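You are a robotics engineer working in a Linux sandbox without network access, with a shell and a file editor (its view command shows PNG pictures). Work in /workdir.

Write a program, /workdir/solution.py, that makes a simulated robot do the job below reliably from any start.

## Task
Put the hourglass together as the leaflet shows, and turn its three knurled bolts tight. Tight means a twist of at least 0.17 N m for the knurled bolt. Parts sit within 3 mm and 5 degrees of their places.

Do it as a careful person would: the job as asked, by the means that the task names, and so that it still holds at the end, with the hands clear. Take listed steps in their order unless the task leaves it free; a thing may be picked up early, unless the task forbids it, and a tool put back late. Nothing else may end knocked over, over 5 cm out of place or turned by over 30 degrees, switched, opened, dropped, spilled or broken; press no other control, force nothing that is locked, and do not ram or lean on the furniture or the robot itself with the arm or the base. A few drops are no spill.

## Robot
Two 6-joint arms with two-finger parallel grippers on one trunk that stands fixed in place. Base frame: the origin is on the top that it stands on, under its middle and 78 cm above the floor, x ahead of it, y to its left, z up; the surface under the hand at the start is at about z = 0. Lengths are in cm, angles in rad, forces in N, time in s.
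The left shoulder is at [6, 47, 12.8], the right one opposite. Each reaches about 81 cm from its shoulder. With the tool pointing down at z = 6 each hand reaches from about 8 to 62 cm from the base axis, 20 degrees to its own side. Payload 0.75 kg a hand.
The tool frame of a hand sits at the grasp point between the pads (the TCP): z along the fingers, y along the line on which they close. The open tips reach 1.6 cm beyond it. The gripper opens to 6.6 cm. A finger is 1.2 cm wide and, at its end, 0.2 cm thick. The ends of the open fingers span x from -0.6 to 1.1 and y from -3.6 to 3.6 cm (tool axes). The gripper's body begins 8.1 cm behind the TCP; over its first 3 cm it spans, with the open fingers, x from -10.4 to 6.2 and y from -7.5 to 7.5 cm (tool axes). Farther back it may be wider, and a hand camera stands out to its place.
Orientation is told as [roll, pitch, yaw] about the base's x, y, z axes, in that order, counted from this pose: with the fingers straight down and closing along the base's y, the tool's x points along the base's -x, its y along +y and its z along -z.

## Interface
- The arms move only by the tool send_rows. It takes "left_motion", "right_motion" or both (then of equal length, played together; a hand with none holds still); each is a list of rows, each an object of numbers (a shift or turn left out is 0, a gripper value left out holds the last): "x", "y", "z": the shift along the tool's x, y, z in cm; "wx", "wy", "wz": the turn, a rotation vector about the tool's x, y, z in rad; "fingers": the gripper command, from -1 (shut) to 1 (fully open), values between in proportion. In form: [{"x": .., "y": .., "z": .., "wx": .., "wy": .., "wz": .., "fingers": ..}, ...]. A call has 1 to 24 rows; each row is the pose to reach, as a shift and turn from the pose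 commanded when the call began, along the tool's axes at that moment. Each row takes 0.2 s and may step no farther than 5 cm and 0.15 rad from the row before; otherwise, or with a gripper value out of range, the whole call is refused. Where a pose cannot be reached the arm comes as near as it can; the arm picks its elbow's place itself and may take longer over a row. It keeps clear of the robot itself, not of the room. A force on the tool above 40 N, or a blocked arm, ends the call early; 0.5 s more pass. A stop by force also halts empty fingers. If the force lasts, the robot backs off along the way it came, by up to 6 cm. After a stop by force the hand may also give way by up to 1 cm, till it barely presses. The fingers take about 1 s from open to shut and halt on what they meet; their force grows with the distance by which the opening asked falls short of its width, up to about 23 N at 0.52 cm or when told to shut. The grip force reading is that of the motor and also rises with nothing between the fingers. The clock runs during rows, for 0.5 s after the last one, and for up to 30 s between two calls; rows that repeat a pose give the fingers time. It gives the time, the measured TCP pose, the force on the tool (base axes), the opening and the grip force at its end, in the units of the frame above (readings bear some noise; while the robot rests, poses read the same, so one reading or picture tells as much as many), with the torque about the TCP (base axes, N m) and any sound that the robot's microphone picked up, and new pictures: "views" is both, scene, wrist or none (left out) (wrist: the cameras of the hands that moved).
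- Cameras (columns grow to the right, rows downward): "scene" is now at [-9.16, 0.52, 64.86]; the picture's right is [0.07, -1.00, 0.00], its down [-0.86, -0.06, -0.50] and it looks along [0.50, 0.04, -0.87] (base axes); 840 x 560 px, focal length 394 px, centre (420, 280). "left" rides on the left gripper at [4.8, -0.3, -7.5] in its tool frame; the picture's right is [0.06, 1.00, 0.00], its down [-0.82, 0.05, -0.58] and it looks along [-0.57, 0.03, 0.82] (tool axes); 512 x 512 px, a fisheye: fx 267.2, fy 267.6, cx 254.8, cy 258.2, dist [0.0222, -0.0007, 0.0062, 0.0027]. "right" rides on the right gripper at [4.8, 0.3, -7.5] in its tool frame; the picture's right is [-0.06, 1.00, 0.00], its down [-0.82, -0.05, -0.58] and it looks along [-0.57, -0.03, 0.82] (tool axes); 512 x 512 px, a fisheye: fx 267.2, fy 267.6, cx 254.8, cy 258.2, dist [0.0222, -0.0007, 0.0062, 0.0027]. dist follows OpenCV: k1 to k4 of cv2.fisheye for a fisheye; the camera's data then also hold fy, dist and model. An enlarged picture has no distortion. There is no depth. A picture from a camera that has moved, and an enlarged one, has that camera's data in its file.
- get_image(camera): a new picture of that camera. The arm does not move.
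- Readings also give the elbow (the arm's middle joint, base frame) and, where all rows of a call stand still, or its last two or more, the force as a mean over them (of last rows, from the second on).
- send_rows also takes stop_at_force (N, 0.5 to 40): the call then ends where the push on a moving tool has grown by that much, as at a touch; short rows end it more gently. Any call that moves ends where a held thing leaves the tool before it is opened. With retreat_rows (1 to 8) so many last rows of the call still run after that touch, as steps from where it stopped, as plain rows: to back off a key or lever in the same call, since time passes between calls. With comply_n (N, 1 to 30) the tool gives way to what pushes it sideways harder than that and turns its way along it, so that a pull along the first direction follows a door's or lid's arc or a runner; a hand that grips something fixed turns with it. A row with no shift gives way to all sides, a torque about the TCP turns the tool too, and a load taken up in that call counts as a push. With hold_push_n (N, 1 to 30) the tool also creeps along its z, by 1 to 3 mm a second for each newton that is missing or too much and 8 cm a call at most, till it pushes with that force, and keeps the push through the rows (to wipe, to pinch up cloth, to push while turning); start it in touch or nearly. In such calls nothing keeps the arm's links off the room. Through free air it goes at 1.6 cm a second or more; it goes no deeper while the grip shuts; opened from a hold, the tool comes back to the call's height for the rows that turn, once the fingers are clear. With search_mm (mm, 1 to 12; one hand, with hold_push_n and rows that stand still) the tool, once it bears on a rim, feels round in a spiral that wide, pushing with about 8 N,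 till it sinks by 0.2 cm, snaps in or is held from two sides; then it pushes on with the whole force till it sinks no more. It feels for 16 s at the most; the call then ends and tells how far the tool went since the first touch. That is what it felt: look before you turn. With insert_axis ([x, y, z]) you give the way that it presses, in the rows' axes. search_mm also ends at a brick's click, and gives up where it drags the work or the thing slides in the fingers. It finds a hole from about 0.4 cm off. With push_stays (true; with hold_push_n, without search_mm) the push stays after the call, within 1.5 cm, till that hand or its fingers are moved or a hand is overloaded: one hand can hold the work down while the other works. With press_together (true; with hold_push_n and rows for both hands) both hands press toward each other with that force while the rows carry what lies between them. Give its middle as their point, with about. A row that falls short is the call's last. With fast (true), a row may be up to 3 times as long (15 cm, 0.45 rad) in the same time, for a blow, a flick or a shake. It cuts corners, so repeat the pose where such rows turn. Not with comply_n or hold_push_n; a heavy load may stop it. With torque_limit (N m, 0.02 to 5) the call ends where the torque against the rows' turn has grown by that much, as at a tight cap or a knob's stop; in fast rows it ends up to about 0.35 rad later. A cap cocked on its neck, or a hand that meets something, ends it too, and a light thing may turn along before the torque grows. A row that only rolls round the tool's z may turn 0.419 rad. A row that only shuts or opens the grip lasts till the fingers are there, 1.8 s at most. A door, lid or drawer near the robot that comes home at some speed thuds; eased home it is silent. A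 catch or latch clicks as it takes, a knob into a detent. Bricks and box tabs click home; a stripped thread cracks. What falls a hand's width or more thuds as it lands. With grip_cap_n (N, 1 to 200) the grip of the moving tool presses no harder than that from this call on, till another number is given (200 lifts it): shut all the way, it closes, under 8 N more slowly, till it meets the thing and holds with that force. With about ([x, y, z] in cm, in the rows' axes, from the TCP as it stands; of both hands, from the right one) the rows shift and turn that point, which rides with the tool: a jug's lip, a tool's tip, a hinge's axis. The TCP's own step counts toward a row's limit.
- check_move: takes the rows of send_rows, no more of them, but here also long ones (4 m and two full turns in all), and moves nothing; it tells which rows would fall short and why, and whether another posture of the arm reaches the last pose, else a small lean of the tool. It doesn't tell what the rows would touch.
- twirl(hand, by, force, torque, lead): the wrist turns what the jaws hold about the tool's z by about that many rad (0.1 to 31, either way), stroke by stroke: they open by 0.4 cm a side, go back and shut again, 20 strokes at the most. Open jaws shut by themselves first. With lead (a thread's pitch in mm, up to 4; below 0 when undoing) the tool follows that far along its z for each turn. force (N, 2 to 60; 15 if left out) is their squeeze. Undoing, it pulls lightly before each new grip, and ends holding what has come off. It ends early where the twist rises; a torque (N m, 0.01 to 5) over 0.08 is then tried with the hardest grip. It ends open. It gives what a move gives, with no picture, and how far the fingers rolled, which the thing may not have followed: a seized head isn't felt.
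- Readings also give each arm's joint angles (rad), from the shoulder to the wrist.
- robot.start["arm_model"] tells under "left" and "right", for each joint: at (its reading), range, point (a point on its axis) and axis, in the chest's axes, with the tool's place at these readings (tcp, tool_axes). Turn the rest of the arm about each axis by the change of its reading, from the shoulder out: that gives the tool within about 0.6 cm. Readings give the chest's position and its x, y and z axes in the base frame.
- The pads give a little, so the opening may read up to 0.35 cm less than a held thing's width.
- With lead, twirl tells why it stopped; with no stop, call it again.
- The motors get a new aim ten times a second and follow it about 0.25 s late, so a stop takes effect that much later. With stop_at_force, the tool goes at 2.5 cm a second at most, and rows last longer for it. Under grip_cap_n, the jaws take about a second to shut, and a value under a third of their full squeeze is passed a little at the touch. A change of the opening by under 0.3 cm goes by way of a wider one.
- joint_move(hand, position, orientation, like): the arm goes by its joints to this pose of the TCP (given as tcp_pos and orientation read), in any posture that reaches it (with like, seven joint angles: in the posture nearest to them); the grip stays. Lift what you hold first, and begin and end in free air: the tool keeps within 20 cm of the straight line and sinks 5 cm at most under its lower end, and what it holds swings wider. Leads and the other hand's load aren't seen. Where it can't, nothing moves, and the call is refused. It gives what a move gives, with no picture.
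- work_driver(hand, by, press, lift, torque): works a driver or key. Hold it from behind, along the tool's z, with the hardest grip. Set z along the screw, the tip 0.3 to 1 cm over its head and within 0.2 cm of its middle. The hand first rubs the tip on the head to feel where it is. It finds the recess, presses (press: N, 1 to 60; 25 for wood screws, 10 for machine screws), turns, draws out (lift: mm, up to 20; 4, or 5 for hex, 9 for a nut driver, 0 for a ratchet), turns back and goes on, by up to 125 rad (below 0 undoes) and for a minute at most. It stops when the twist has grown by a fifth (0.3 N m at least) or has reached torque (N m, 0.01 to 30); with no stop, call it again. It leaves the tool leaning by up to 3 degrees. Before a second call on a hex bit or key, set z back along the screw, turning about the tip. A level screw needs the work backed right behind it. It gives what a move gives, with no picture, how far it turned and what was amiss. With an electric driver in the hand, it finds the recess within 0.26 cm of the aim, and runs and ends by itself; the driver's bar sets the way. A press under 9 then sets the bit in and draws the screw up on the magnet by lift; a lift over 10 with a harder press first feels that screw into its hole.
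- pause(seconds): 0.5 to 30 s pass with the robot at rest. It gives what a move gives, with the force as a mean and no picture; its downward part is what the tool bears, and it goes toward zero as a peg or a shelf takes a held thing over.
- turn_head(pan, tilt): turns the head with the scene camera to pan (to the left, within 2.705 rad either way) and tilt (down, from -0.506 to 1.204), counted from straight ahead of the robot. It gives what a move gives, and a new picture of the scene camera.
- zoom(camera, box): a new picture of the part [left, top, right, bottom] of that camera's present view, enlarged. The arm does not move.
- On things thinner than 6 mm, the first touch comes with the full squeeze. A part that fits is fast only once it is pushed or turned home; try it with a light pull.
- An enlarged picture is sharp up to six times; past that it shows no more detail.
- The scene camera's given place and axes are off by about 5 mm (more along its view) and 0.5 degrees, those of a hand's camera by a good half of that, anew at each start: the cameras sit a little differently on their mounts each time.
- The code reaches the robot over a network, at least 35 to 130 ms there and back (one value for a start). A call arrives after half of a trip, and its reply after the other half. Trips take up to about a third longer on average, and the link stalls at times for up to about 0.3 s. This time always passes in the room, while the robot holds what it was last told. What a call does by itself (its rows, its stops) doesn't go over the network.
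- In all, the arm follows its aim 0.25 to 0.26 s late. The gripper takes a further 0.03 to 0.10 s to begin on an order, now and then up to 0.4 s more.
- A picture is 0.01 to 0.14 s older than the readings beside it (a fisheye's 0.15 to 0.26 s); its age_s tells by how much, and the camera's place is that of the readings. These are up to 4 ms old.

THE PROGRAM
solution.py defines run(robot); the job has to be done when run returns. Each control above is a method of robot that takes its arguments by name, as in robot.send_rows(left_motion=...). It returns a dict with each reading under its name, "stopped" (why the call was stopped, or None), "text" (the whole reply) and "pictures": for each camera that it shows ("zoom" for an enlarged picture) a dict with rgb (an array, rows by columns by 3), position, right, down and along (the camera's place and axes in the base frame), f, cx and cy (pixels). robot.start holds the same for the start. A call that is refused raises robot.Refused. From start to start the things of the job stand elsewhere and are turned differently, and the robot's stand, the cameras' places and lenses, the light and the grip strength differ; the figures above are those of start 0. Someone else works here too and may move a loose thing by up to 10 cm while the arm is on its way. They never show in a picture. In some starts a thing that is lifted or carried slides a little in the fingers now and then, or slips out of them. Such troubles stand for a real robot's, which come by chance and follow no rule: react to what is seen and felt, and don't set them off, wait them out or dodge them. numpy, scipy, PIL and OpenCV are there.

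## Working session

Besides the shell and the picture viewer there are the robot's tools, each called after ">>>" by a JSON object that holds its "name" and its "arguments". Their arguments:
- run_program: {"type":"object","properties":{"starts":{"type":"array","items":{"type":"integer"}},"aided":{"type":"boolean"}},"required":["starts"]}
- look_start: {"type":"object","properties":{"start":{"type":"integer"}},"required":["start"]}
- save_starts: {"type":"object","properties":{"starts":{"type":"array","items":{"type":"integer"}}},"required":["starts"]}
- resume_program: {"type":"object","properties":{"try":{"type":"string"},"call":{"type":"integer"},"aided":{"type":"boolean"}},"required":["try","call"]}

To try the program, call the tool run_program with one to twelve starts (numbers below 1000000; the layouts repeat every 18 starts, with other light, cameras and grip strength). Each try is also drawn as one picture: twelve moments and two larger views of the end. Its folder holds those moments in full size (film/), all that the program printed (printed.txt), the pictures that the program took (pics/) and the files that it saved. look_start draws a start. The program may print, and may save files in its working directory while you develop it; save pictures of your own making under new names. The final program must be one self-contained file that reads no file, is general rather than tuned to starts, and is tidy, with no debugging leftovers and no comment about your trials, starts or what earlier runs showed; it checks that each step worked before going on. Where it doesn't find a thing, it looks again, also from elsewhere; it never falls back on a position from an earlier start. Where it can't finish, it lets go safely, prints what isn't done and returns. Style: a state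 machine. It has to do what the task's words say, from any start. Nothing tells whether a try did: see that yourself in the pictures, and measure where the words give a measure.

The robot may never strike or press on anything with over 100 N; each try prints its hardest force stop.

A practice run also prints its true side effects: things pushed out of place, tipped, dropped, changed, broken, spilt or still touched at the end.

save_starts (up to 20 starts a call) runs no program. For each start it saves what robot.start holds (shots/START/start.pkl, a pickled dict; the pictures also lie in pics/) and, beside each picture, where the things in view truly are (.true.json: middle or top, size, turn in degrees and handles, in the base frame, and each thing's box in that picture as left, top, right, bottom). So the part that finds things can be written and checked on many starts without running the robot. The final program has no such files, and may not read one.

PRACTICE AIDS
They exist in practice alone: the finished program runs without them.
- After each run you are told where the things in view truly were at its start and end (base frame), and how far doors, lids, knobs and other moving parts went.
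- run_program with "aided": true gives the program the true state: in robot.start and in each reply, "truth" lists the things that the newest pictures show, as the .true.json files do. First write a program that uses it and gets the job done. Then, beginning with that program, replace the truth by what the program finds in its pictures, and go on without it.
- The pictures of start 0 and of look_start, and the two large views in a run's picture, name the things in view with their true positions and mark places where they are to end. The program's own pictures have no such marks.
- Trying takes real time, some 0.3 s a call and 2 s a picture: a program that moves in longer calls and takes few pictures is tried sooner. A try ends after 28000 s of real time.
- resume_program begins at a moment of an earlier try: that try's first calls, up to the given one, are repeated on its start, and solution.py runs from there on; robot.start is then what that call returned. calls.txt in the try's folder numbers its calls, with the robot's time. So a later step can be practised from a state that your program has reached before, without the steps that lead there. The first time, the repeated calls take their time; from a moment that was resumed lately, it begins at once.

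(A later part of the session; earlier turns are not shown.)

```bash
cd /workdir; cat src/f_world.py src/g_plan.py
```

```text
# ---------------------------------------------------------------------------- seeing and finding

class Link:
    """Passes calls to the robot and its readings to the arms."""

    def __init__(self, robot):
        self.robot, self.arms = robot, []

    def call(self, name, **arguments):
        try:
            reply = getattr(self.robot, name)(**arguments)
        except self.robot.Refused as refusal:
            raise Trouble(f"{name} was refused: {refusal}") from refusal
        if "left_tcp_pos" in reply:
            for arm in self.arms:
                arm.update(reply)
        return reply


# A picture with its camera and the readings of that camera's arm.
Shot = namedtuple("Shot", "view camera q")
SIGHT_ERROR = np.diag(np.array([0.012, 0.012, 0.02, 0.0012, 0.0012, 0.002]) ** 2)
JOLT = (0.25, 0.25, 0.25, 0.05, 0.05, 0.03)


class World:
    """The arms, the cameras and the parts, with all that is believed about them."""

    def __init__(self, robot):
        self.link, self.belief, self.chance = Link(robot), Belief(), np.random.default_rng(0)
        self.arms = self.link.arms = [Arm(self.link, self.belief, side, robot.start) for side in ("left", "right")]
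        for arm in self.arms:
            arm.camera = HandCamera(self.belief, arm, robot.start["pictures"][arm.side])
        counts = [(BASE, 1), (PLATE, 1), (PILLAR, 3), (BOLT, 3), (GLASS, 1), (RING, 2)]
        self.parts = [Part(self.belief, f"{kind.name} {i + 1}", kind) for kind, count in counts for i in range(count)]
        self.base, self.scene, self.clutter = self.parts[0], None, []

    def other(self, arm):
        return self.arms[arm is self.arms[0]]

    def turn_head(self, pan, tilt):
        self.scene = SceneCamera(self.belief, self.link.call("turn_head", pan=pan, tilt=tilt)["pictures"]["scene"])

    def shoot(self, camera, balls=None):
        """A new picture with the robot blanked out, enlarged on these balls if any are given."""
        back, whole, reach = inverse(camera.at()), camera.whole, 200.0
        if balls is None:
            picture = self.link.call("get_image", camera=camera.name)["pictures"][camera.name]
        else:
            C = apply(back, balls[:, :3])
            U, distance = whole.project(C), np.linalg.norm(C, axis=1)
            pad = (whole.focal[0] * (balls[:, 3] + 0.7) / distance)[:, None]
            low, high, reach = (U - pad).min(0), (U + pad).max(0), distance.max() + 6
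            half = whole.size * np.clip(((high - low) / whole.size).max(), 1 / 6, 0.6) / 2
            centre = np.clip((low + high) / 2, half, whole.size - half)
            box = [int(c) for c in (*(centre - half), *(centre + half))]
            picture = self.link.call("zoom", camera=camera.name, box=box)["pictures"]["zoom"]
        view = View(picture, camera.table_tone)
        for arm in self.arms:
            tool, own = back @ arm.at(), camera is arm.camera
            for side, (first, last) in itertools.product((-1, 1), ((0, 3), (2, 5), (4, 7))):
                if norm(tool[:3, 3]) < reach:
                    view.blank(apply(tool, finger_corners(arm.gap, side, first, last, 0.12 if own else 0.2)))
            for *middle, radius in [] if own else arm.balls()[2 * len(FINGER_BALLS):]:
                middle = apply(back, middle)
                if radius < norm(middle) < reach:
                    view.blank(middle + np.array(circle(1.1 * radius, 0, 12)) @ turn_onto(UP, middle).T)
        return Shot(view, camera, None if camera is self.scene else camera.arm.q)

    def sight(self, shot, part):
        """A part in a picture, fitted from where it is believed to be; None if too little of it would show."""
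        def relation(x):
            return inverse(shot.camera.at(x, shot.q)) @ part.at(x) @ pose(part.kind.middle)

        slopes = self.belief.slopes(relation, shot.camera.blocks() + part.blocks())
        back = inverse(shot.camera.at(q=shot.q))
        blockers = [(p.kind.screen, back @ p.at()) for p in self.parts
                    if p.known and p is not part and norm(p.middle() - part.middle()) < 22]
        sight = Sight(shot.view, part.kind, relation(None), slopes @ self.belief.cov @ slopes.T + SIGHT_ERROR, blockers)
        return None if sight.trace.count < 20 else (sight.solve(self.chance), relation, slopes)

    def study(self, shot, part, least=0.45):
        """Takes in what a picture shows of a part. True if it is there, False if not, None if it is hidden.

        A part that fits poorly may have been jolted, so it is looked for once more in a wider range.
        """
        found = self.sight(shot, part)
        if found is None:
            return None
        if found[0].merit() < 0.7:
            firm = self.belief.cov.copy()
            self.belief.loosen(part.name, JOLT)
            wider = self.sight(shot, part)
            if wider[0].merit() > max(found[0].merit() + 0.15, 0.55):
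                found = wider
            else:
                self.belief.cov = firm
        sight, relation, slopes = found
        if sight.support < least or sight.surprise > 6 or sight.trace.count < 15:
            return False
        self.belief.absorb(relation, slopes, sight)
        return True

    def look(self, camera, parts, balls=None):
        shot = self.shoot(camera, balls)
        return [self.study(shot, part) for part in parts]

    def rate(self, kind, origins, R, shots):
        """How well the pictures agree with a part at each origin, turned by R."""
        total, weight = np.zeros(len(origins)), np.full(len(origins), 0.3)
        for shot, mask in shots:
            T, axes = shot.camera.at(q=shot.q), R.T[None]
            if kind.turned:
                side = unit(np.cross(R[:, 2], T[:3, 3] - origins - R @ kind.middle))
                axes = np.stack([side, np.cross(R[:, 2], side), 0 * side + R[:, 2]], 1)
            U = shot.view.project(apply(inverse(T), origins[:, None] + kind.stencil @ axes))
            shown = shot.view.shows(U)
            found = sample(mask, U) * shown
            inside, outside = (found[:, part].sum(1) / np.maximum(shown[:, part].sum(1), 1)
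                               for part in (slice(kind.inside), slice(kind.inside, None)))
            share = shown.mean(1) ** 3 * (2 if shot.camera is self.scene else 1)
            total, weight = total + share * (inside - outside), weight + share
        return total / weight

    def find(self, kind, shots, stances):
        """Likely poses for a part of this kind, the best first. Stances are its poses over the origin."""
        masked = [(shot, shot.view.mask(kind.material)) for shot in shots]
        grid = np.stack(np.meshgrid(np.arange(2, 58.0), np.arange(-36, 48.0), [0.0]), -1).reshape(-1, 3)
        fine = np.stack(np.meshgrid(*[np.linspace(-0.6, 0.6, 5)] * 2, [0.0]), -1).reshape(-1, 3)
        found = []
        for T in stances:
            origins = grid + T[:3, 3]
            near = origins[self.rate(kind, origins, T[:3, :3], masked[:3]) > 0.05]
            if len(near):
                near = near[np.argsort(-self.rate(kind, near, T[:3, :3], masked))[:30]]
                near = (near[:, None] + fine).reshape(-1, 3)
                found += zip(self.rate(kind, near, T[:3, :3], masked), (pose(p, T[:3, :3]) for p in near))
        return sorted((f for f in found if f[0] > 0.25), key=lambda f: -f[0])

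    def place_found(self, part, found):
        """Puts the part at the best found pose that no other part takes up."""
        part.known = False
        taken = np.vstack([FIXTURES] + [p.cylinders() for p in self.parts if p.known])
        for _, T in found:
            balls = np.c_[apply(T, part.kind.balls[:, :3]), part.kind.balls[:, 3]]
            if gaps(balls, taken).min() > -0.3:
                tilt = 0.02 if part.kind.level else 0.004
                part.put(T, [0.5, 0.5, 0.3 if part.kind is GLASS else 0.05, tilt, tilt, 0.01 if part.kind.turned else 0.1])
                return True
        return False

    def turn_base(self, view):
        """Turns the base so that its three holes lie on the darkest spots of their circle."""
        T, turns = self.base.at(), np.linspace(-THIRD / 2, THIRD / 2, 120, False)
        spots = np.array([SEATS @ rot_z(a).T + 2.4 * UP for a in turns])
        U = view.project(apply(inverse(self.scene.at()) @ T, spots))
        brightness = tone(sample(cv2.GaussianBlur(view.smooth, (0, 0), 5), U))[..., 0].sum(1)
        self.base.put(T @ pose(R=rot_z(turns[brightness.argmin()])), [0.3, 0.3, 0.02, 0.002, 0.002, 0.03])

    def map_clutter(self, view):
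        """Distances to whatever else stands on the table: low stands, and tall things at its edges."""
        grid = np.stack(np.meshgrid(np.arange(0, 80, 0.5), np.arange(-60, 60, 0.5), [0.0]), -1)[:, :, 0]
        U = view.project(apply(inverse(self.scene.at()), grid))
        tones, shown = view.tones(sample(view.smooth, U)), view.shows(U)
        pale = shown & (tones[..., 2] < -0.14) & (tones[..., 1] < -0.05) & (tones[..., 0] > -0.6)
        green = shown & (marble(tones) > 0.5)
        apart = np.linalg.norm(grid - self.base.at()[:3, 3], axis=-1) > 9.5
        for part in self.parts:
            if part.known and part.kind is GLASS:
                pale &= np.linalg.norm(grid - part.at()[:3, 3], axis=-1) > 3
        self.clutter = []
        for cells, height, pad in ((pale & apart, 4.0, 0.0), (green & apart, 13.0, 1.5),
                                   (pale & (grid[..., 0] > 54) & (np.abs(grid[..., 1]) < 25), 27.0, 0.0)):
            cells = cv2.morphologyEx(cells.astype(np.uint8), cv2.MORPH_OPEN, np.ones((7, 7), np.uint8))
            self.clutter.append((np.minimum(cv2.distanceTransform(1 - cells, cv2.DIST_L2, 5) / 2 - pad, 50), height))

    def clutter_gap(self, balls):
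        cells = np.clip((balls[:, :2] + (0, 60)) * 2, 0, (159, 239)).astype(int)
        return min([50.0] + [(np.hypot(np.maximum(distance[cells[:, 1], cells[:, 0]], 0),
                                       np.maximum(balls[:, 2] - height, 0)) - balls[:, 3]).min()
                             for distance, height in self.clutter])


# The camera post and the feet of the arms, as rows of middle, axis, radius and half length.
FIXTURES = np.array([(0, 0, 1.5, 0, 0, 1, 5.5, 1.5), (0, 0, 35, 0, 0, 1, 3, 35)] + [
    (6, y, z, 0, 0, 1, radius, z) for y in (-47, 47) for radius, z in ((11, 1.5), (7.5, 9))], float)


def gaps(balls, cylinders):
    """The gap between each ball and each cylinder; below zero where they overlap."""
    d = balls[:, None, :3] - cylinders[:, :3]
    along = (d * cylinders[:, 3:6]).sum(-1)
    out = np.sqrt(np.maximum((d * d).sum(-1) - along ** 2, 0)) - cylinders[:, 6]
    along = np.abs(along) - cylinders[:, 7]
    return np.minimum(np.maximum(out, along), 0) + np.hypot(np.maximum(out, 0), np.maximum(along, 0)) - balls[:, 3:]


def ball_gap(a, b):
    return (np.linalg.norm(a[:, None, :3] - b[:, :3], axis=-1) - a[:, 3:] - b[:, 3]).min()


def stances(kind):
    """The poses in which a part may be laid out, over the origin."""
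    turns = [0] if kind is not PLATE else np.linspace(0, THIRD, 10, False)
    return [pose(UP * kind.level, rot_z(a)) for a in turns]


# ---------------------------------------------------------------------------- planning moves

class Room:
    """What one arm has to keep clear of, as things stand now."""

    def __init__(self, world, arm, ignore=()):
        self.world, self.arm = world, arm
        parts = [p for p in world.parts if p.known and p not in ignore and p is not arm.load]
        self.cylinders = np.vstack([FIXTURES] + [p.cylinders() for p in parts])
        self.partner, self.load = world.other(arm).balls(), None
        if arm.load is not None:
            balls = arm.load.balls()
            self.load = np.c_[apply(inverse(arm.at()), balls[:, :3]), balls[:, 3]]

    def parts_gap(self, q, gap=None):
        """The hand's least gap to the parts and the fixtures."""
        return gaps(self.arm.balls(q, gap), self.cylinders).min()

    def gap(self, q, gap=None):
        """The least gap of the arm and its load to anything at all."""
        balls = self.arm.balls(q, gap)
        if self.load is not None:
            balls = np.vstack([balls, np.c_[apply(self.arm.at(q=q), self.load[:, :3]), self.load[:, 3]]])
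        return min(gaps(balls, self.cylinders).min(), (balls[:, 2] - balls[:, 3]).min(),
                   self.world.clutter_gap(balls), ball_gap(balls, self.partner) - 1)

    def route(self, goal, gap=None):
        """The shortest clear way to the readings goal. A load is carried as low as it can be."""
        arm, gap = self.arm, max(self.arm.gap, gap or 0)
        point = TIP if self.load is None else (inverse(arm.at()) @ arm.load.at())[:3, 3]
        start, end = apply(arm.at(), point), apply(arm.at(q=goal), point)
        ends, across = (self.gap(arm.q, gap), self.gap(goal, gap)), unit(np.cross(end - start, UP))
        ways, low = [()], min(start[2], end[2])
        for rise, aside, inset in itertools.product((0, 2, 4, 7, 10, 13, 17, 21, 26), (0, -6, 6, -12, 12, -19, 19),
                                                    (0, 0.15, 0.35)):
            vias = [start + inset * (end - start), end + inset * (start - end)]
            ways.append([np.r_[via[:2], low + rise] + aside * across for via in vias])

        def cost(vias):
            corners = np.array([start, *vias, end])
            height = corners[:, 2].max() * (0 if self.load is None else 3)
            return np.linalg.norm(np.diff(corners, axis=0), axis=1).sum() + height

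        for margin in (2.5, 1.2):
            for vias in sorted(ways, key=cost):
                if self.passes(vias, start, end, ends, margin):
                    path = arm.line(goal, vias, point)
                    if path is not None and all(self.clears(q, gap, point, start, end, ends, margin) for q in path):
                        return path
        return None

    def passes(self, vias, start, end, ends, margin):
        """A quick test of the leading point alone."""
        corners = np.array([start, *vias, end])
        P = np.linspace(corners[:-1], corners[1:], 10).reshape(-1, 3)
        return (gaps(np.c_[P, 0 * P[:, 0]], self.cylinders).min(1) > self.needed(P, start, end, ends, margin)).all()

    def clears(self, q, gap, point, start, end, ends, margin):
        return self.gap(q, gap) > self.needed(apply(self.arm.at(q=q), point), start, end, ends, margin)

    @staticmethod
    def needed(P, start, end, ends, margin):
        """The gap to keep: the margin, or less close to a start or an end that is narrow itself."""
        near = [gap + 0.2 * np.linalg.norm(P - at, axis=-1) for gap, at in zip(ends, (start, end))]
        return np.minimum(np.minimum(*near), margin) - 0.3


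def travel(world, arm, goal, gap=None):
    """Takes an arm to the readings goal by a clear way; the other arm makes room if it has to."""
    if goal is None:
        raise Trouble(f"the {arm.side} arm cannot reach")
    if arm.adrift and Room(world, arm).gap(arm.q) > 1.5:
        arm.jump(arm.q)
    path, partner = Room(world, arm).route(goal, gap), world.other(arm)
    if path is None and np.abs(partner.q - partner.home).max() > 0.1:
        clearing = Room(world, partner).route(partner.home)
        if clearing is not None:
            partner.follow(clearing)
            path = Room(world, arm).route(goal, gap)
    if path is None:
        raise Trouble(f"no clear way for the {arm.side} arm")
    arm.follow(path, gap)


def withdraw(world, arm, distance):
    """Draws the open fingers up or back from what stands between them."""
    room, T, options = Room(world, arm), arm.at(), []
    for way, tilt, share in itertools.product((UP, unit(UP - T[:3, 2]), -T[:3, 2]), (0, 0.15, -0.15, 0.3), (1, 0.6)):
        goal = arm.joints_for(shifted(T @ pose(TIP, rot_y(-tilt)) @ pose(-TIP), way * distance * share))
        path = arm.line(goal, pace=0.9) if arm.leeway(goal) > 0.03 else None
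        if path is not None:
            clear = np.array([room.gap(q) for q in path])
            options.append((np.minimum(clear, 2).mean() + 3 * min(clear.min(), 0.5) - abs(tilt) + share, path))
    if not options:
        raise Trouble(f"the {arm.side} arm cannot draw back")
    arm.follow(max(options, key=lambda option: option[0])[1])


def bearing(arm, point):
    return math.atan2(point[1] - arm.shoulder[1], point[0] - arm.shoulder[0])


def facing(arm, point, turn, elevation, distance, roll=0.0):
    """Readings at which the hand's camera looks past the fingertips at a point, turned from its bearing."""
    R = tool_axes(bearing(arm, point) + turn, math.pi / 2 - elevation - 0.25) @ rot_z(roll)
    eye = point - distance * R @ rot_y(-0.25)[:, 2]
    return arm.joints_for(pose(eye - R @ arm.camera.mount[:3, 3], R))


def vantages(world, arm, points, worker):
    """Readings from which an arm sees these points well, from another side than the worker; the best first."""
    room, middle = Room(world, arm), points.mean(0)
    theirs = unit((worker.camera.at()[:3, 3] - middle) * (1, 1, 0))
    blocking = np.vstack([FIXTURES] + [p.cylinders() for p in world.parts[1:] if p.known and p is not worker.load])
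    hand, options = worker.balls(), []
    for view in itertools.product(np.linspace(-1.5, 1.5, 13), (0.2, 0.35, 0.5, 0.7, 0.9), (21, 26, 32)):
        q = facing(arm, middle, *view)
        if arm.leeway(q) < 0.1:
            continue
        eye = arm.camera.at(q=q)[:3, 3]
        rays = np.linspace(points + 2.6 * unit(eye - points), eye, 14).reshape(-1, 3)
        rays = np.c_[rays, 0 * rays[:, 0]]
        free = min(gaps(rays, blocking).min(), ball_gap(rays, hand), world.clutter_gap(rays) + 0.5)
        cost = (3 * (unit(eye - middle) @ theirs) ** 2 + view[1] + view[2] / 15 + 2 * max(1 - free, 0)
                + 0.5 * np.abs(q - arm.q).max())
        options.append((cost, q))
    for _, q in sorted(options, key=lambda option: option[0]):
        if room.gap(q, 6.6) > 3 and ball_gap(arm.balls(q, 6.6), hand) > 7:
            yield q


def post_watcher(world, worker, points):
    """Sends the other arm to watch these points, if there is a place and a way for it."""
    arm = world.other(worker)
    if arm.adrift and Room(world, arm).gap(arm.q) > 1.5:
        arm.jump(arm.q)
    for q in itertools.islice(vantages(world, arm, points, worker), 4):
        path = Room(world, arm).route(q, 6.6)
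        if path is not None:
            return arm.follow(path, 6.6)


def grasps(part):
    """Poses of the tool that hold a part, in the part's frame, with their pitch. A lying part is held askew."""
    kind, tilt = part.kind, lean(part.at())
    pitches = kind.grip.pitches * (tilt < 0.9) + (0.75, 0.95, 1.15) * (tilt > 0.2)
    turns = [(a, 0) for a in np.linspace(0, 2 * math.pi, 24, False)] if kind.turned else \
        list(itertools.product((0, THIRD, -THIRD), (0, math.pi)))
    for pitch, (about_part, about_grip) in itertools.product(pitches, turns):
        s = math.sin(pitch)
        hold = pose(kind.grip.point + UP * 0.5 * s, tool_axes(about_grip, pitch)) @ pose(UP * 0.7 * s * s - TIP)
        yield pitch, pose(R=rot_z(about_part)) @ hold


def hover_over(part, grasp):
    """How far the tool must rise from this grasp to be well above the part."""
    balls = part.balls()
    return (balls[:, 2] + balls[:, 3]).max() - apply(part.at() @ grasp, TIP)[2] + 2.5


def awkwardness(room, T, rises, gap, least=0.1):
    """How poor the tool pose T is, with these rises above it; infinite if it will not do at all."""
    arm = room.arm
    path = [arm.joints_for(shifted(T, UP * rise)) for rise in rises]
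    leeway = min(arm.leeway(q) for q in path)
    if leeway < 0.5 * least + 0.04:
        return math.inf
    balls = arm.balls(path[0], gap)
    clear = min(room.parts_gap(q, gap) for q in path)
    if clear < least or (balls[:, 2] - balls[:, 3]).min() < -0.1:
        return math.inf
    body = gaps(balls[-len(BODY_BALLS) - 6:], room.cylinders).min()
    return (3 * max(1.5 - clear, 0) + max(3 - body, 0) + max(1.5 - room.world.clutter_gap(balls), 0)
            + 10 * max(0.2 - leeway, 0) + 0.25 * abs(path[0][5]) + 0.5 * abs(path[0][3]) + 2 * max(0.6 - path[0][4], 0)
            + 3 * max(1.45 - path[-1][2], 0) + 10 * max(path[0][2] - 2.45, 0))


def best_spin(room, kind, goal, grasp, rises, least=0.1):
    """The cost and the tool pose of the best way to hold a part at its goal."""
    poses = [goal @ pose(R=rot_z(a)) @ grasp for a in np.linspace(0, 2 * math.pi, 24 if kind.turned else 3, False)]
    return min(((awkwardness(room, T, rises, kind.grip.width + 1.2, least), T) for T in poses), key=lambda o: o[0])


def plan_grasp(world, parts, goal, rises):
    """The part, the arm and the grasp with which one of these parts is best taken to its goal."""
    best, kind = (math.inf, None), parts[0].kind
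    for arm in world.arms:
        placing = {}
        for part in parts:
            room = Room(world, arm, [part])
            for pitch, grasp in grasps(part):
                hover = max(hover_over(part, grasp), kind.grip.rise)
                cost = awkwardness(room, part.at() @ grasp, (0, hover), kind.grip.opening)
                if cost < best[0]:
                    key = pitch if kind.turned else grasp.tobytes()
                    if key not in placing:
                        placing[key] = best_spin(room, kind, goal, grasp, rises, -0.05)[0]
                    cost += placing[key] + 0.02 * norm(part.middle() - goal[:3, 3])
                    best = min(best, (cost, (part, arm, grasp)), key=lambda o: o[0])
    if best[1] is None:
        raise Trouble(f"no way to take the {kind.name} to its place")
    return best[1]


def plan_turning(world, bolt):
    """The arm and the tool's axes for turning a bolt from above; the tool leans only if it must."""
    options, head = [], apply(bolt.at(), HEAD_GRIP)
    for arm, pitch, turn in itertools.product(world.arms, (0, 0.025, 0.05, 0.08, 0.12), (0, 0.6, -0.6)):
        R = tool_axes(bearing(arm, head), pitch) @ rot_z(turn)
        high = arm.joints_for(pose(head + 3.5 * UP, tool_axes(bearing(arm, head), pitch + 0.15) @ rot_z(turn)))
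        leeway = min(arm.leeway(arm.joints_for(pose(head + 0.3 * UP, R))), arm.leeway(high))
        if leeway > 0.03:
            options.append((40 * pitch + 3 * max(0.35 - leeway, 0) + 0.2 * abs(turn), arm, R))
    if not options:
        raise Trouble(f"no way to turn the {bolt.name}")
    return min(options, key=lambda option: option[0])[1:]
```

```bash
cd /workdir; cat src/h_job.py dev/hook.py dev/build.py dev/ov.py dev/dv.py
```

```text
# ---------------------------------------------------------------------------- the job

# One step of the leaflet: the kind of part, the step whose part guides it (None: the base), its place
# on that part, how deep it goes in, and how far off centre it may be when it does.
Step = namedtuple("Step", "name kind on place depth slack")
STEPS = ([Step("lower ring", RING, None, UP * 1.8, 0.7, 0.07), Step("sand glass", GLASS, None, UP * 2.4, 1.1, 0.07),
          Step("upper ring", RING, 1, UP * 10.1, 1.1, 0.07)]
         + [Step(f"pillar {k + 1}", PILLAR, None, seat + UP * 1.8, 0.7, 0.07) for k, seat in enumerate(SEATS)]
         + [Step("top plate", PLATE, None, UP * 14.2, 0.7, 0.07)]
         + [Step(f"bolt {k + 1}", BOLT, 3 + k, UP * 0, 13.1, 0.04) for k in range(3)])
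HOVER = 2.0
VIEWS = ((0, 0.95, 41, 0), (0.7, 0.8, 42, 0), (0, 1.15, 33, 0.9), (0, 1.15, 33, -0.9), (-0.7, 0.8, 42, 0), (0, 0.65, 46, 0))


class Job:
    """The state machine. Each state is a method that does its work and names the next state."""

    def __init__(self, robot):
        self.world, self.state = World(robot), "find_base"
        self.fitted, self.tight, self.shots = [None] * len(STEPS), set(), []
        self.index = self.pecks = 0
        self.arm = self.part = self.grasp = None

    def run(self):
        while self.state:
            self.state = getattr(self, self.state)()

    @property
    def step(self):
        return STEPS[self.index]

    def support(self):
        return self.world.base if self.step.on is None else self.fitted[self.step.on]

    def goal(self):
        return self.support().at() @ pose(self.step.place)

    def rises(self):
        return 0, self.step.depth / 2, self.step.depth + HOVER

    def miss(self):
        """The part's offset from its place, in the axes of that place."""
        return inverse(self.goal()) @ self.part.at()

    def upright(self):
        """The part's turn about its axis, with the lean taken out and its holes over the pillars."""
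        R = self.miss()[:3, :3]
        R = turn_onto(R[:, 2], UP) @ R
        return R if self.part.kind.turned else rot_z(-wrap(heading(R), THIRD)) @ R

    def tool_for(self, height):
        """The tool pose that holds the part upright, so high over its place."""
        return self.goal() @ pose(UP * height, self.upright()) @ inverse(self.part.at()) @ self.arm.at()

    def foot(self):
        """The held part's lower end, in the tool's frame."""
        return (inverse(self.arm.at()) @ self.part.at())[:3, 3]

    def height(self):
        """How high the part stands over the mouth of its place."""
        return self.miss()[2, 3] - self.step.depth

    def centred(self):
        return norm(self.miss()[:2, 3]) < self.step.slack

    def watch(self, close=False):
        """Both hands look at the part and at what stands round its place; close up, at a bolt's tip alone."""
        world, part = self.world, self.part
        if self.arm.load is part:
            world.belief.loosen(part.name, [0.02, 0.02, 0.02, 0.004, 0.004, 0.003])
        high = part.kind in (PLATE, BOLT)
        marks = [world.base] + [p for p in self.fitted if p is not None and p is not part
                                and (p.kind in (PILLAR, PLATE) if high else p is self.support())]
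        for mark in marks[1:]:
            world.belief.loosen(mark.name, [0.02, 0.02, 0, 0, 0, 0.004] if mark.kind is PLATE else [0, 0, 0, 0.002, 0.002, 0])
        balls = np.vstack([p.balls() for p in marks + [part]])
        mouth = apply(self.goal(), UP * self.step.depth)
        balls = balls[balls[:, 2] > mouth[2] - 6] if high else balls[balls[:, 2] < mouth[2] + 5]
        if close and part.kind is BOLT:
            marks, balls = [p for p in marks if p.kind is PLATE or p is self.support()], np.array([[*mouth, 2]])
        return [world.look(arm.camera, marks + [part], balls)[-1] for arm in (self.arm, world.other(self.arm))]

    def find_base(self):
        world = self.world
        for arm in world.arms:
            arm.jump(arm.home)
        world.turn_head(0.0, 1.05)
        self.shots = [world.shoot(world.scene)]
        if not world.place_found(world.base, world.find(BASE, self.shots, stances(BASE))):
            raise Trouble("the base is not to be seen")
        close = world.shoot(world.scene, world.base.balls())
        world.study(close, world.base, least=0.3)
        world.turn_base(close.view)
        if not world.study(close, world.base):
            raise Trouble("the base is not to be made out")
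        world.map_clutter(self.shots[0].view)
        return "calibrate"

    def calibrate(self):
        """Each hand looks at the base from several sides, which tells how its arm and camera truly stand."""
        world, shots = self.world, []
        for arm in world.arms:
            seen = []
            for view in VIEWS:
                q = facing(arm, world.base.middle(), *view)
                if arm.leeway(q) < 0.06 or Room(world, arm).gap(q) < 4:
                    continue
                arm.follow(list(np.linspace(arm.q, q, 2 + int(norm(q - arm.q) / 0.11))[1:]), 6.6, free=False)
                seen.append(world.shoot(arm.camera))
                if not world.study(seen[-1], world.base):
                    seen.pop()
            if len(seen) < 2:
                raise Trouble(f"the {arm.side} camera does not find the base")
            arm.follow(list(np.linspace(arm.q, arm.home, 2 + int(norm(arm.home - arm.q) / 0.11))[1:]), free=False)
            shots.append(seen)
        self.shots += [shot for pair in itertools.zip_longest(*shots) for shot in pair if shot]
        return "survey"

    def survey(self):
        world = self.world
        for kind, parts in itertools.groupby(world.parts[1:], lambda p: p.kind):
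            found = world.find(kind, self.shots, stances(kind))
            for part in parts:
                world.place_found(part, found)
        world.map_clutter(self.shots[0].view)
        self.shots = []
        return "choose"

    def choose(self):
        if None not in self.fitted:
            return "choose_bolt"
        self.index, self.pecks = self.fitted.index(None), 0
        loose = [p for p in self.world.parts if p.kind is self.step.kind and p.known and p not in self.fitted]
        self.part, self.arm, self.grasp = plan_grasp(self.world, loose, self.goal(), self.rises())
        return "approach"

    def approach(self):
        world, arm, part = self.world, self.arm, self.part
        hover = hover_over(part, self.grasp)
        travel(world, arm, arm.joints_for(shifted(part.at() @ self.grasp, UP * hover)), part.kind.grip.opening)
        for rise, within in ((hover - 1.8, 0.2), (0, 0.15), (0, 0.1)):
            if not world.look(arm.camera, [part])[0]:
                raise Trouble(f"the {part.kind.name} is not where it was")
            arm.settle(shifted(part.at() @ self.grasp, UP * rise), within=within)
        return "grip"

    def grip(self):
        world, arm, part, grip = self.world, self.arm, self.part, self.part.kind.grip
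        arm.fingers(0.0)
        if abs(arm.gap - grip.width) > 0.6:
            raise Trouble(f"the fingers did not close on the {part.kind.name}")
        part.put(part.at(), [0.12, 0.12, 0.1, 0.03, 0.03, 0.01 if part.kind.turned else 0.04], arm, grip.point)
        arm.load = part
        arm.glide(shifted(arm.at(), UP * (grip.rise + 0.3)), self.foot(), pace=0.8)
        if not world.look(arm.camera, [part])[0]:
            raise Trouble(f"the {part.kind.name} is not in the hand")
        return "carry"

    def carry(self):
        world, arm, part = self.world, self.arm, self.part
        cost, T = best_spin(Room(world, arm), part.kind, self.goal(), inverse(part.at()) @ arm.at(), self.rises(), -0.3)
        if cost == math.inf:
            raise Trouble(f"no way to set down the {part.kind.name}")
        travel(world, arm, arm.joints_for(shifted(T, UP * self.rises()[-1])))
        post_watcher(world, arm, self.goal()[:3, 3] + np.outer(self.step.depth + np.array([0.2, 1.5]), UP))
        self.watch()
        return "align"

    def align(self):
        """Stands the part upright, a little above its place."""
        self.arm.settle(self.tool_for(self.step.depth + 1.1), self.foot(), 0.15, pace=0.7)
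        self.watch()
        return "centre"

    def centre(self):
        """Inches down to just above the mouth, until the part is seen to be over its middle."""
        seen = False
        for _ in range(24):
            if not (self.centred() and 0 < self.height() < 0.3):
                self.arm.inch(self.tool_for(self.step.depth + max(self.height() - 0.35, 0.17)), self.foot())
                seen = False
            elif seen:
                break
            else:
                seen = self.watch(close=True)
        return "enter"

    def enter(self):
        """Lowers the part by small steps, so that it barely presses if it meets the rim."""
        stalls = 0
        for _ in range(8):
            before = self.height()
            if before > 0.1 and not self.centred():
                return "peck"
            self.arm.inch(shifted(self.arm.at(), -0.2 * UP), self.foot())
            stalls += self.height() < 0.1 and self.height() > before - 0.05
            if self.height() < -0.3:
                return "insert"
            if stalls == 2:
                break
        return "peck"

    def peck(self):
        """Lifts the part off the rim and looks again."""
        self.pecks += 1
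        if self.pecks > 12:
            raise Trouble(f"the {self.step.name} does not go in")
        for _ in range(5):
            if self.height() < 0.15:
                self.arm.inch(shifted(self.arm.at(), 0.35 * UP), self.foot())
        self.watch(close=True)
        return "centre"

    def insert(self):
        depth = self.step.depth
        for height in (depth - 1.5, depth - 6, 3, 0) if depth > 3 else (0,):
            self.arm.glide(self.tool_for(height), self.foot(), pace=0.5, free=False)
            for _ in range(3):
                if self.miss()[2, 3] > height + (0.4 if height else 0.05):
                    self.arm.inch(shifted(self.arm.at(), -0.2 * UP), self.foot())
            self.watch()
            if self.miss()[2, 3] > height + (0.6 if height else 0.2):
                raise Trouble(f"the {self.step.name} sticks")
        return "release"

    def release(self):
        world, arm, part = self.world, self.arm, self.part
        T, arm.load = part.at(), None
        part.put(T, [0.1, 0.1, 0.1, 0.02, 0.02, 0.01], self.support())
        arm.fingers(part.kind.grip.width + 1.2)
        withdraw(world, arm, hover_over(part, inverse(T) @ arm.at()))
        self.watch()
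        tilt = 0.004 if part.kind is PILLAR else 0.002
        part.put(self.goal() @ pose(R=self.upright()), [0.03, 0.03, 0.05, tilt, tilt, 0.01], self.support())
        self.fitted[self.index] = part
        return "choose"

    def choose_bolt(self):
        loose = [i for i, step in enumerate(STEPS) if step.kind is BOLT and i not in self.tight]
        if not loose:
            return "finish"
        self.index, self.pecks, self.part = loose[0], 0, self.fitted[loose[0]]
        self.arm, self.grasp = plan_turning(self.world, self.part)
        return "reach_head"

    def reach_head(self):
        world, arm, bolt, R = self.world, self.arm, self.part, self.grasp
        head = apply(bolt.at(), HEAD_GRIP)
        tilted = rot_vec(-0.15 * rot_z(bearing(arm, head))[:, 1]) @ R
        travel(world, arm, arm.joints_for(pose(head + 3.5 * UP, tilted)), BOLT.grip.opening)
        post_watcher(world, arm, head + np.outer([-1.0, 0.0], UP))
        for within in (0.15, 0.08):
            self.watch()
            arm.settle(pose(apply(bolt.at(), HEAD_GRIP), R), UP, within)
        return "tighten"

    def tighten(self):
        world, arm, bolt = self.world, self.arm, self.part
        for _ in range(5):
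            arm.twirl(by=31, lead=0.8, torque=0.3)
            world.belief.loosen(bolt.name, [0.01, 0.01, 0.3, 0, 0, 0])
            self.watch()
            if self.miss()[2, 3] < -0.55:
                break
        self.tight.add(self.index)
        arm.fingers(BOLT.grip.opening)
        withdraw(world, arm, 4)
        return "choose_bolt"

    def finish(self):
        for arm in self.world.arms:
            travel(self.world, arm, arm.home)
        return None


def run(robot):
    Job(robot).run()


# ======================= dev hooks (not part of the final program) =======================
import os, pickle, sys, time, traceback, types, json
np.set_printoptions(precision=3, suppress=True, linewidth=190)
DEV = types.SimpleNamespace(calls=0, clock=0, n=0, job=None, cpu=time.process_time(), reply=None, view=None, sights=[])
os.makedirs("ov", exist_ok=True); os.makedirs("ck", exist_ok=True)
LOG = open("log.txt", "w", buffering=1)
def log(*a): print(f"[{DEV.calls} {DEV.clock:.0f}s]", *a, file=LOG)
_print = print
def print(*a, **k):
    _print(*a, **k)
    if not k: _print(f"[{DEV.calls}] PRINT", *a, file=LOG)
_call = Link.call
def call(self, name, **kw):
    r = _call(self, name, **kw); DEV.calls += 1; DEV.clock = r.get("clock", DEV.clock); DEV.reply = r
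    if "truth" in r: DEV.truth = r["truth"]
    if name in ("twirl",) or r.get("stopped") or "out of reach" in r["text"] or "search_mm" in kw or "hold_push_n" in kw or "torque_limit" in kw:
        log("  CALL", name, {k: v for k, v in kw.items() if "motion" not in k}, "->", r.get("stopped"), "|", " ".join(l for l in r["text"].split("\n") if not l.startswith(("left_", "right_", "chest", "head", "clock"))))
    return r
Link.call = call
_follow = Arm.follow
def follow(self, path, *a, **k):
    q0 = self.q
    try: return _follow(self, path, *a, **k)
    finally:
        T = self.at()
        log(f"  move {self.side[0]} n={len(path)} tip", apply(T, TIP).round(2), "err", (apply(T, TIP) - apply(self.at(q=path[-1]), TIP)).round(2), "dq", ((self.q - path[-1]) * 1e3).round(0), "F", self.force, "gap", self.gap, self.squeeze)
Arm.follow = follow
_inch = Arm.inch
def inch(self, T, point, *a, **k):
    p0 = apply(self.at(), point); q0, a0 = self.q, self.aim
    try: return _inch(self, T, point, *a, **k)
    finally:
        p = apply(self.at(), point); j = DEV.job
        log(f"  inch {self.side[0]} want", (apply(T, point) - p0).round(2), "got", (p - p0).round(2), "daim", ((self.aim - a0) * 1e3).round(0), "dq", ((self.q - q0) * 1e3).round(0), "F", self.force[2], *(("off %.3f h %.2f" % (norm(j.miss()[:2, 3]), j.height()),) if self.load is not None and j else ()))
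Arm.inch = inch
_fingers = Arm.fingers
def fingers(self, gap, **k):
    a = apply(self.at(), TIP); r = _fingers(self, gap, **k); log(f"  fingers {self.side[0]} {gap:.2f} -> {self.gap} f {self.squeeze} shift", (apply(self.at(), TIP) - a).round(2)); return r
Arm.fingers = fingers
_solve = Sight.solve
def solve(self, chance):
    d = self.doubt(); s = _solve(self, chance); s.dbt = d; DEV.sights.append(s); return s
Sight.solve = solve
_study = World.study
_absorb = Belief.absorb
def absorb(self, relation, slopes, sight): DEV.taken = sight; return _absorb(self, relation, slopes, sight)
Belief.absorb = absorb
def study(self, shot, part, *a, **k):
    view, camera = shot.view, shot.camera
    DEV.sights = []; DEV.taken = None; r = _study(self, shot, part, *a, **k); s = DEV.taken or (DEV.sights[0] if DEV.sights else None)
    note = "" if len(DEV.sights) < 2 else ("JOLT from %.2f" if s is DEV.sights[1] else "(wide %.2f)") % DEV.sights[s is DEV.sights[0]].support
    if view is not DEV.view:
        DEV.view = view; DEV.im = (255 * (view.rgb / 255.) ** (1 / 1.4)).astype(np.uint8); DEV.im[view.clear == 0, 2] += 40; DEV.name = f"ov/{DEV.calls:04d}_{camera.name}.jpg"; DEV.name = DEV.name if not os.path.exists(DEV.name) else DEV.name[:-4] + f"_{len(os.listdir('ov'))}.jpg"
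    if s is None: log(f"  see {camera.name[0]} {part.name}: hidden"); return r
    t = s.traced()
    if t.count:
        t.scan(4); tg, tr = t.match(np.zeros(t.count), 1.5); fin = 1.3 * max(1, .0012 * view.focal[0])
        for u, x, y in zip(t.start, tg, tr):
            cv2.circle(DEV.im, tuple(int(c) for c in np.round(u * 16)), 12, (255, 0, 0) if not r else (0, 255, 0) if y > .4 and abs(x) < fin else (255, 0, 255), -1, cv2.LINE_AA, 4)
    cv2.imwrite(DEV.name, DEV.im[..., ::-1], [1, 90])
    log(f"  see {camera.name[0]} {part.name}: {r} n {t.count} sup {s.support:.2f} sur {s.surprise:.1f} dbt {s.dbt:.1f} off", s.offset[:3].round(2), s.offset[3:].round(3), note)
    return r
World.study = study
if hasattr(Job, "watch"):
    _watch = Job.watch
    def watch(self, *a, **k):
        r = _watch(self, *a, **k); m = self.miss(); R = self.goal()[:3, :3]
        log("  MISS", (R @ m[:3, 3]).round(3), "lean", (R @ m[:3, 2])[:2].round(3), "yaw %.3f" % wrap(heading(m), THIRD) if not self.part.kind.turned else "", r); return r
    Job.watch = watch
KINDS = {k.name: k for k in (BASE, RING, GLASS, PILLAR, PLATE, BOLT)}
class Pk(pickle.Pickler):
    def persistent_id(self, o):
        if isinstance(o, Kind): return ("kind", o.name)
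        if o is DEV.robot: return ("robot", 0)
        if isinstance(o, (type, types.FunctionType)) and globals().get(o.__name__) is o and o.__module__ == Job.__module__: return ("global", o.__name__)
class Un(pickle.Unpickler):
    def persistent_load(self, p): return KINDS[p[1]] if p[0] == "kind" else DEV.robot if p[0] == "robot" else globals()[p[1]]
import copyreg
def _mk(cls, d):
    o = cls.__new__(cls); o.__dict__.update(d); return o
def _view_state(self): return {k: v for k, v in self.__dict__.items() if k not in ("smooth",)}
def _view_set(self, d): self.__dict__.update(d); self.smooth = cv2.GaussianBlur(self.rgb.astype(np.float32), (0, 0), 0.8)
View.__getstate__, View.__setstate__ = _view_state, _view_set
def wrap_state(name):
    f = getattr(Job, name)
    def g(self):
        DEV.job = self
        if self.state == name and not getattr(DEV, "inside", 0):
            log(f"STATE {name} step {self.index} cpu {time.process_time() - DEV.cpu:.0f}", getattr(self.arm, "side", ""), getattr(self.part, "name", ""))
            if name in ("survey", "choose", "carry", "align", "release", "reach_head", "tighten", "recover", "grip", "choose_bolt"):
                with open(f"ck/{DEV.calls:04d}_{name}.pkl", "wb") as o: Pk(o).dump((self, DEV.calls))
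        try: r = f(self)
        except Trouble as e: log("TROUBLE", e); raise
        if name == "survey":
            for p in self.world.parts: log("  part", p.name, p.middle().round(1) if p.known else None)
        if name == "choose" and r == "approach":
            T = self.part.at() @ self.grasp; log("  grasp", self.arm.side, self.part.name, "tool z", T[:3, 2].round(2), "q", self.arm.joints_for(T).round(2))
        return r
    setattr(Job, name, g)
import re as _re, inspect as _ins
for _n in STATE_NAMES: 
    if hasattr(Job, _n): wrap_state(_n)
_run = run
def run(robot):
    DEV.robot = robot
    try:
        if RESUME:
            with open(RESUME, "rb") as f: job, DEV.calls = Un(f).load()
            for arm in job.world.arms: arm.read(robot.start); arm.__dict__.setdefault('lead', np.zeros(6))
            if "experiment" in globals(): experiment(job)
            else: job.run()
        else: _run(robot)
    except Exception:
        _print(traceback.format_exc()[-400:]); log(traceback.format_exc())
    _print("calls", DEV.calls, "clock", DEV.clock, "cpu %.0f" % (time.process_time() - DEV.cpu))
"""build.py final | dev [checkpoint [experiment.py]]"""
import glob,sys,re,os
src=''.join(open(f).read() for f in sorted(glob.glob('/workdir/src/*.py'))).rstrip()+'\n'
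if sys.argv[1]=='dev':
    job=open('/workdir/src/h_job.py').read()
    names=sorted(set(re.findall(r'"([a-z_]+)"',job))&set(re.findall(r'def (\w+)\(self\)',job)))
    ck=os.path.abspath(glob.glob(sys.argv[2])[0]) if len(sys.argv)>2 and sys.argv[2]!='-' else None
    src+=f'\nSTATE_NAMES = {names!r}\nRESUME = {ck!r}\n'+open('/workdir/dev/hook.py').read()
    if len(sys.argv)>3: src+=open(sys.argv[3]).read()
    print(ck)
compile(src,'solution.py','exec'); open('/workdir/solution.py','w').write(src)
import sys,glob; sys.path.insert(0,'/workdir/dev'); from mont import mont
d=glob.glob(f'/workdir/runs/{sys.argv[1]}')[0]
fs=[(glob.glob(f'{d}/ov/{int(a):04d}*.jpg')+glob.glob(f'{d}/pics/{int(a):03d}*.png'))[0] if a.isdigit() else glob.glob(f'{d}/pics/{int(a[1:]):03d}*.png')[0] for a in sys.argv[3:]]
mont(fs,int(sys.argv[2]),h=512)
import sys,glob,pickle,os,time,json
sys.path.insert(0,'/workdir/dev'); from mont import mont
for f in sorted(glob.glob('/workdir/src/*.py')): exec(compile(open(f).read(),f,'exec'))
np.set_printoptions(precision=3,suppress=True,linewidth=170)
exec(open('/workdir/dev/draw.py').read())
```

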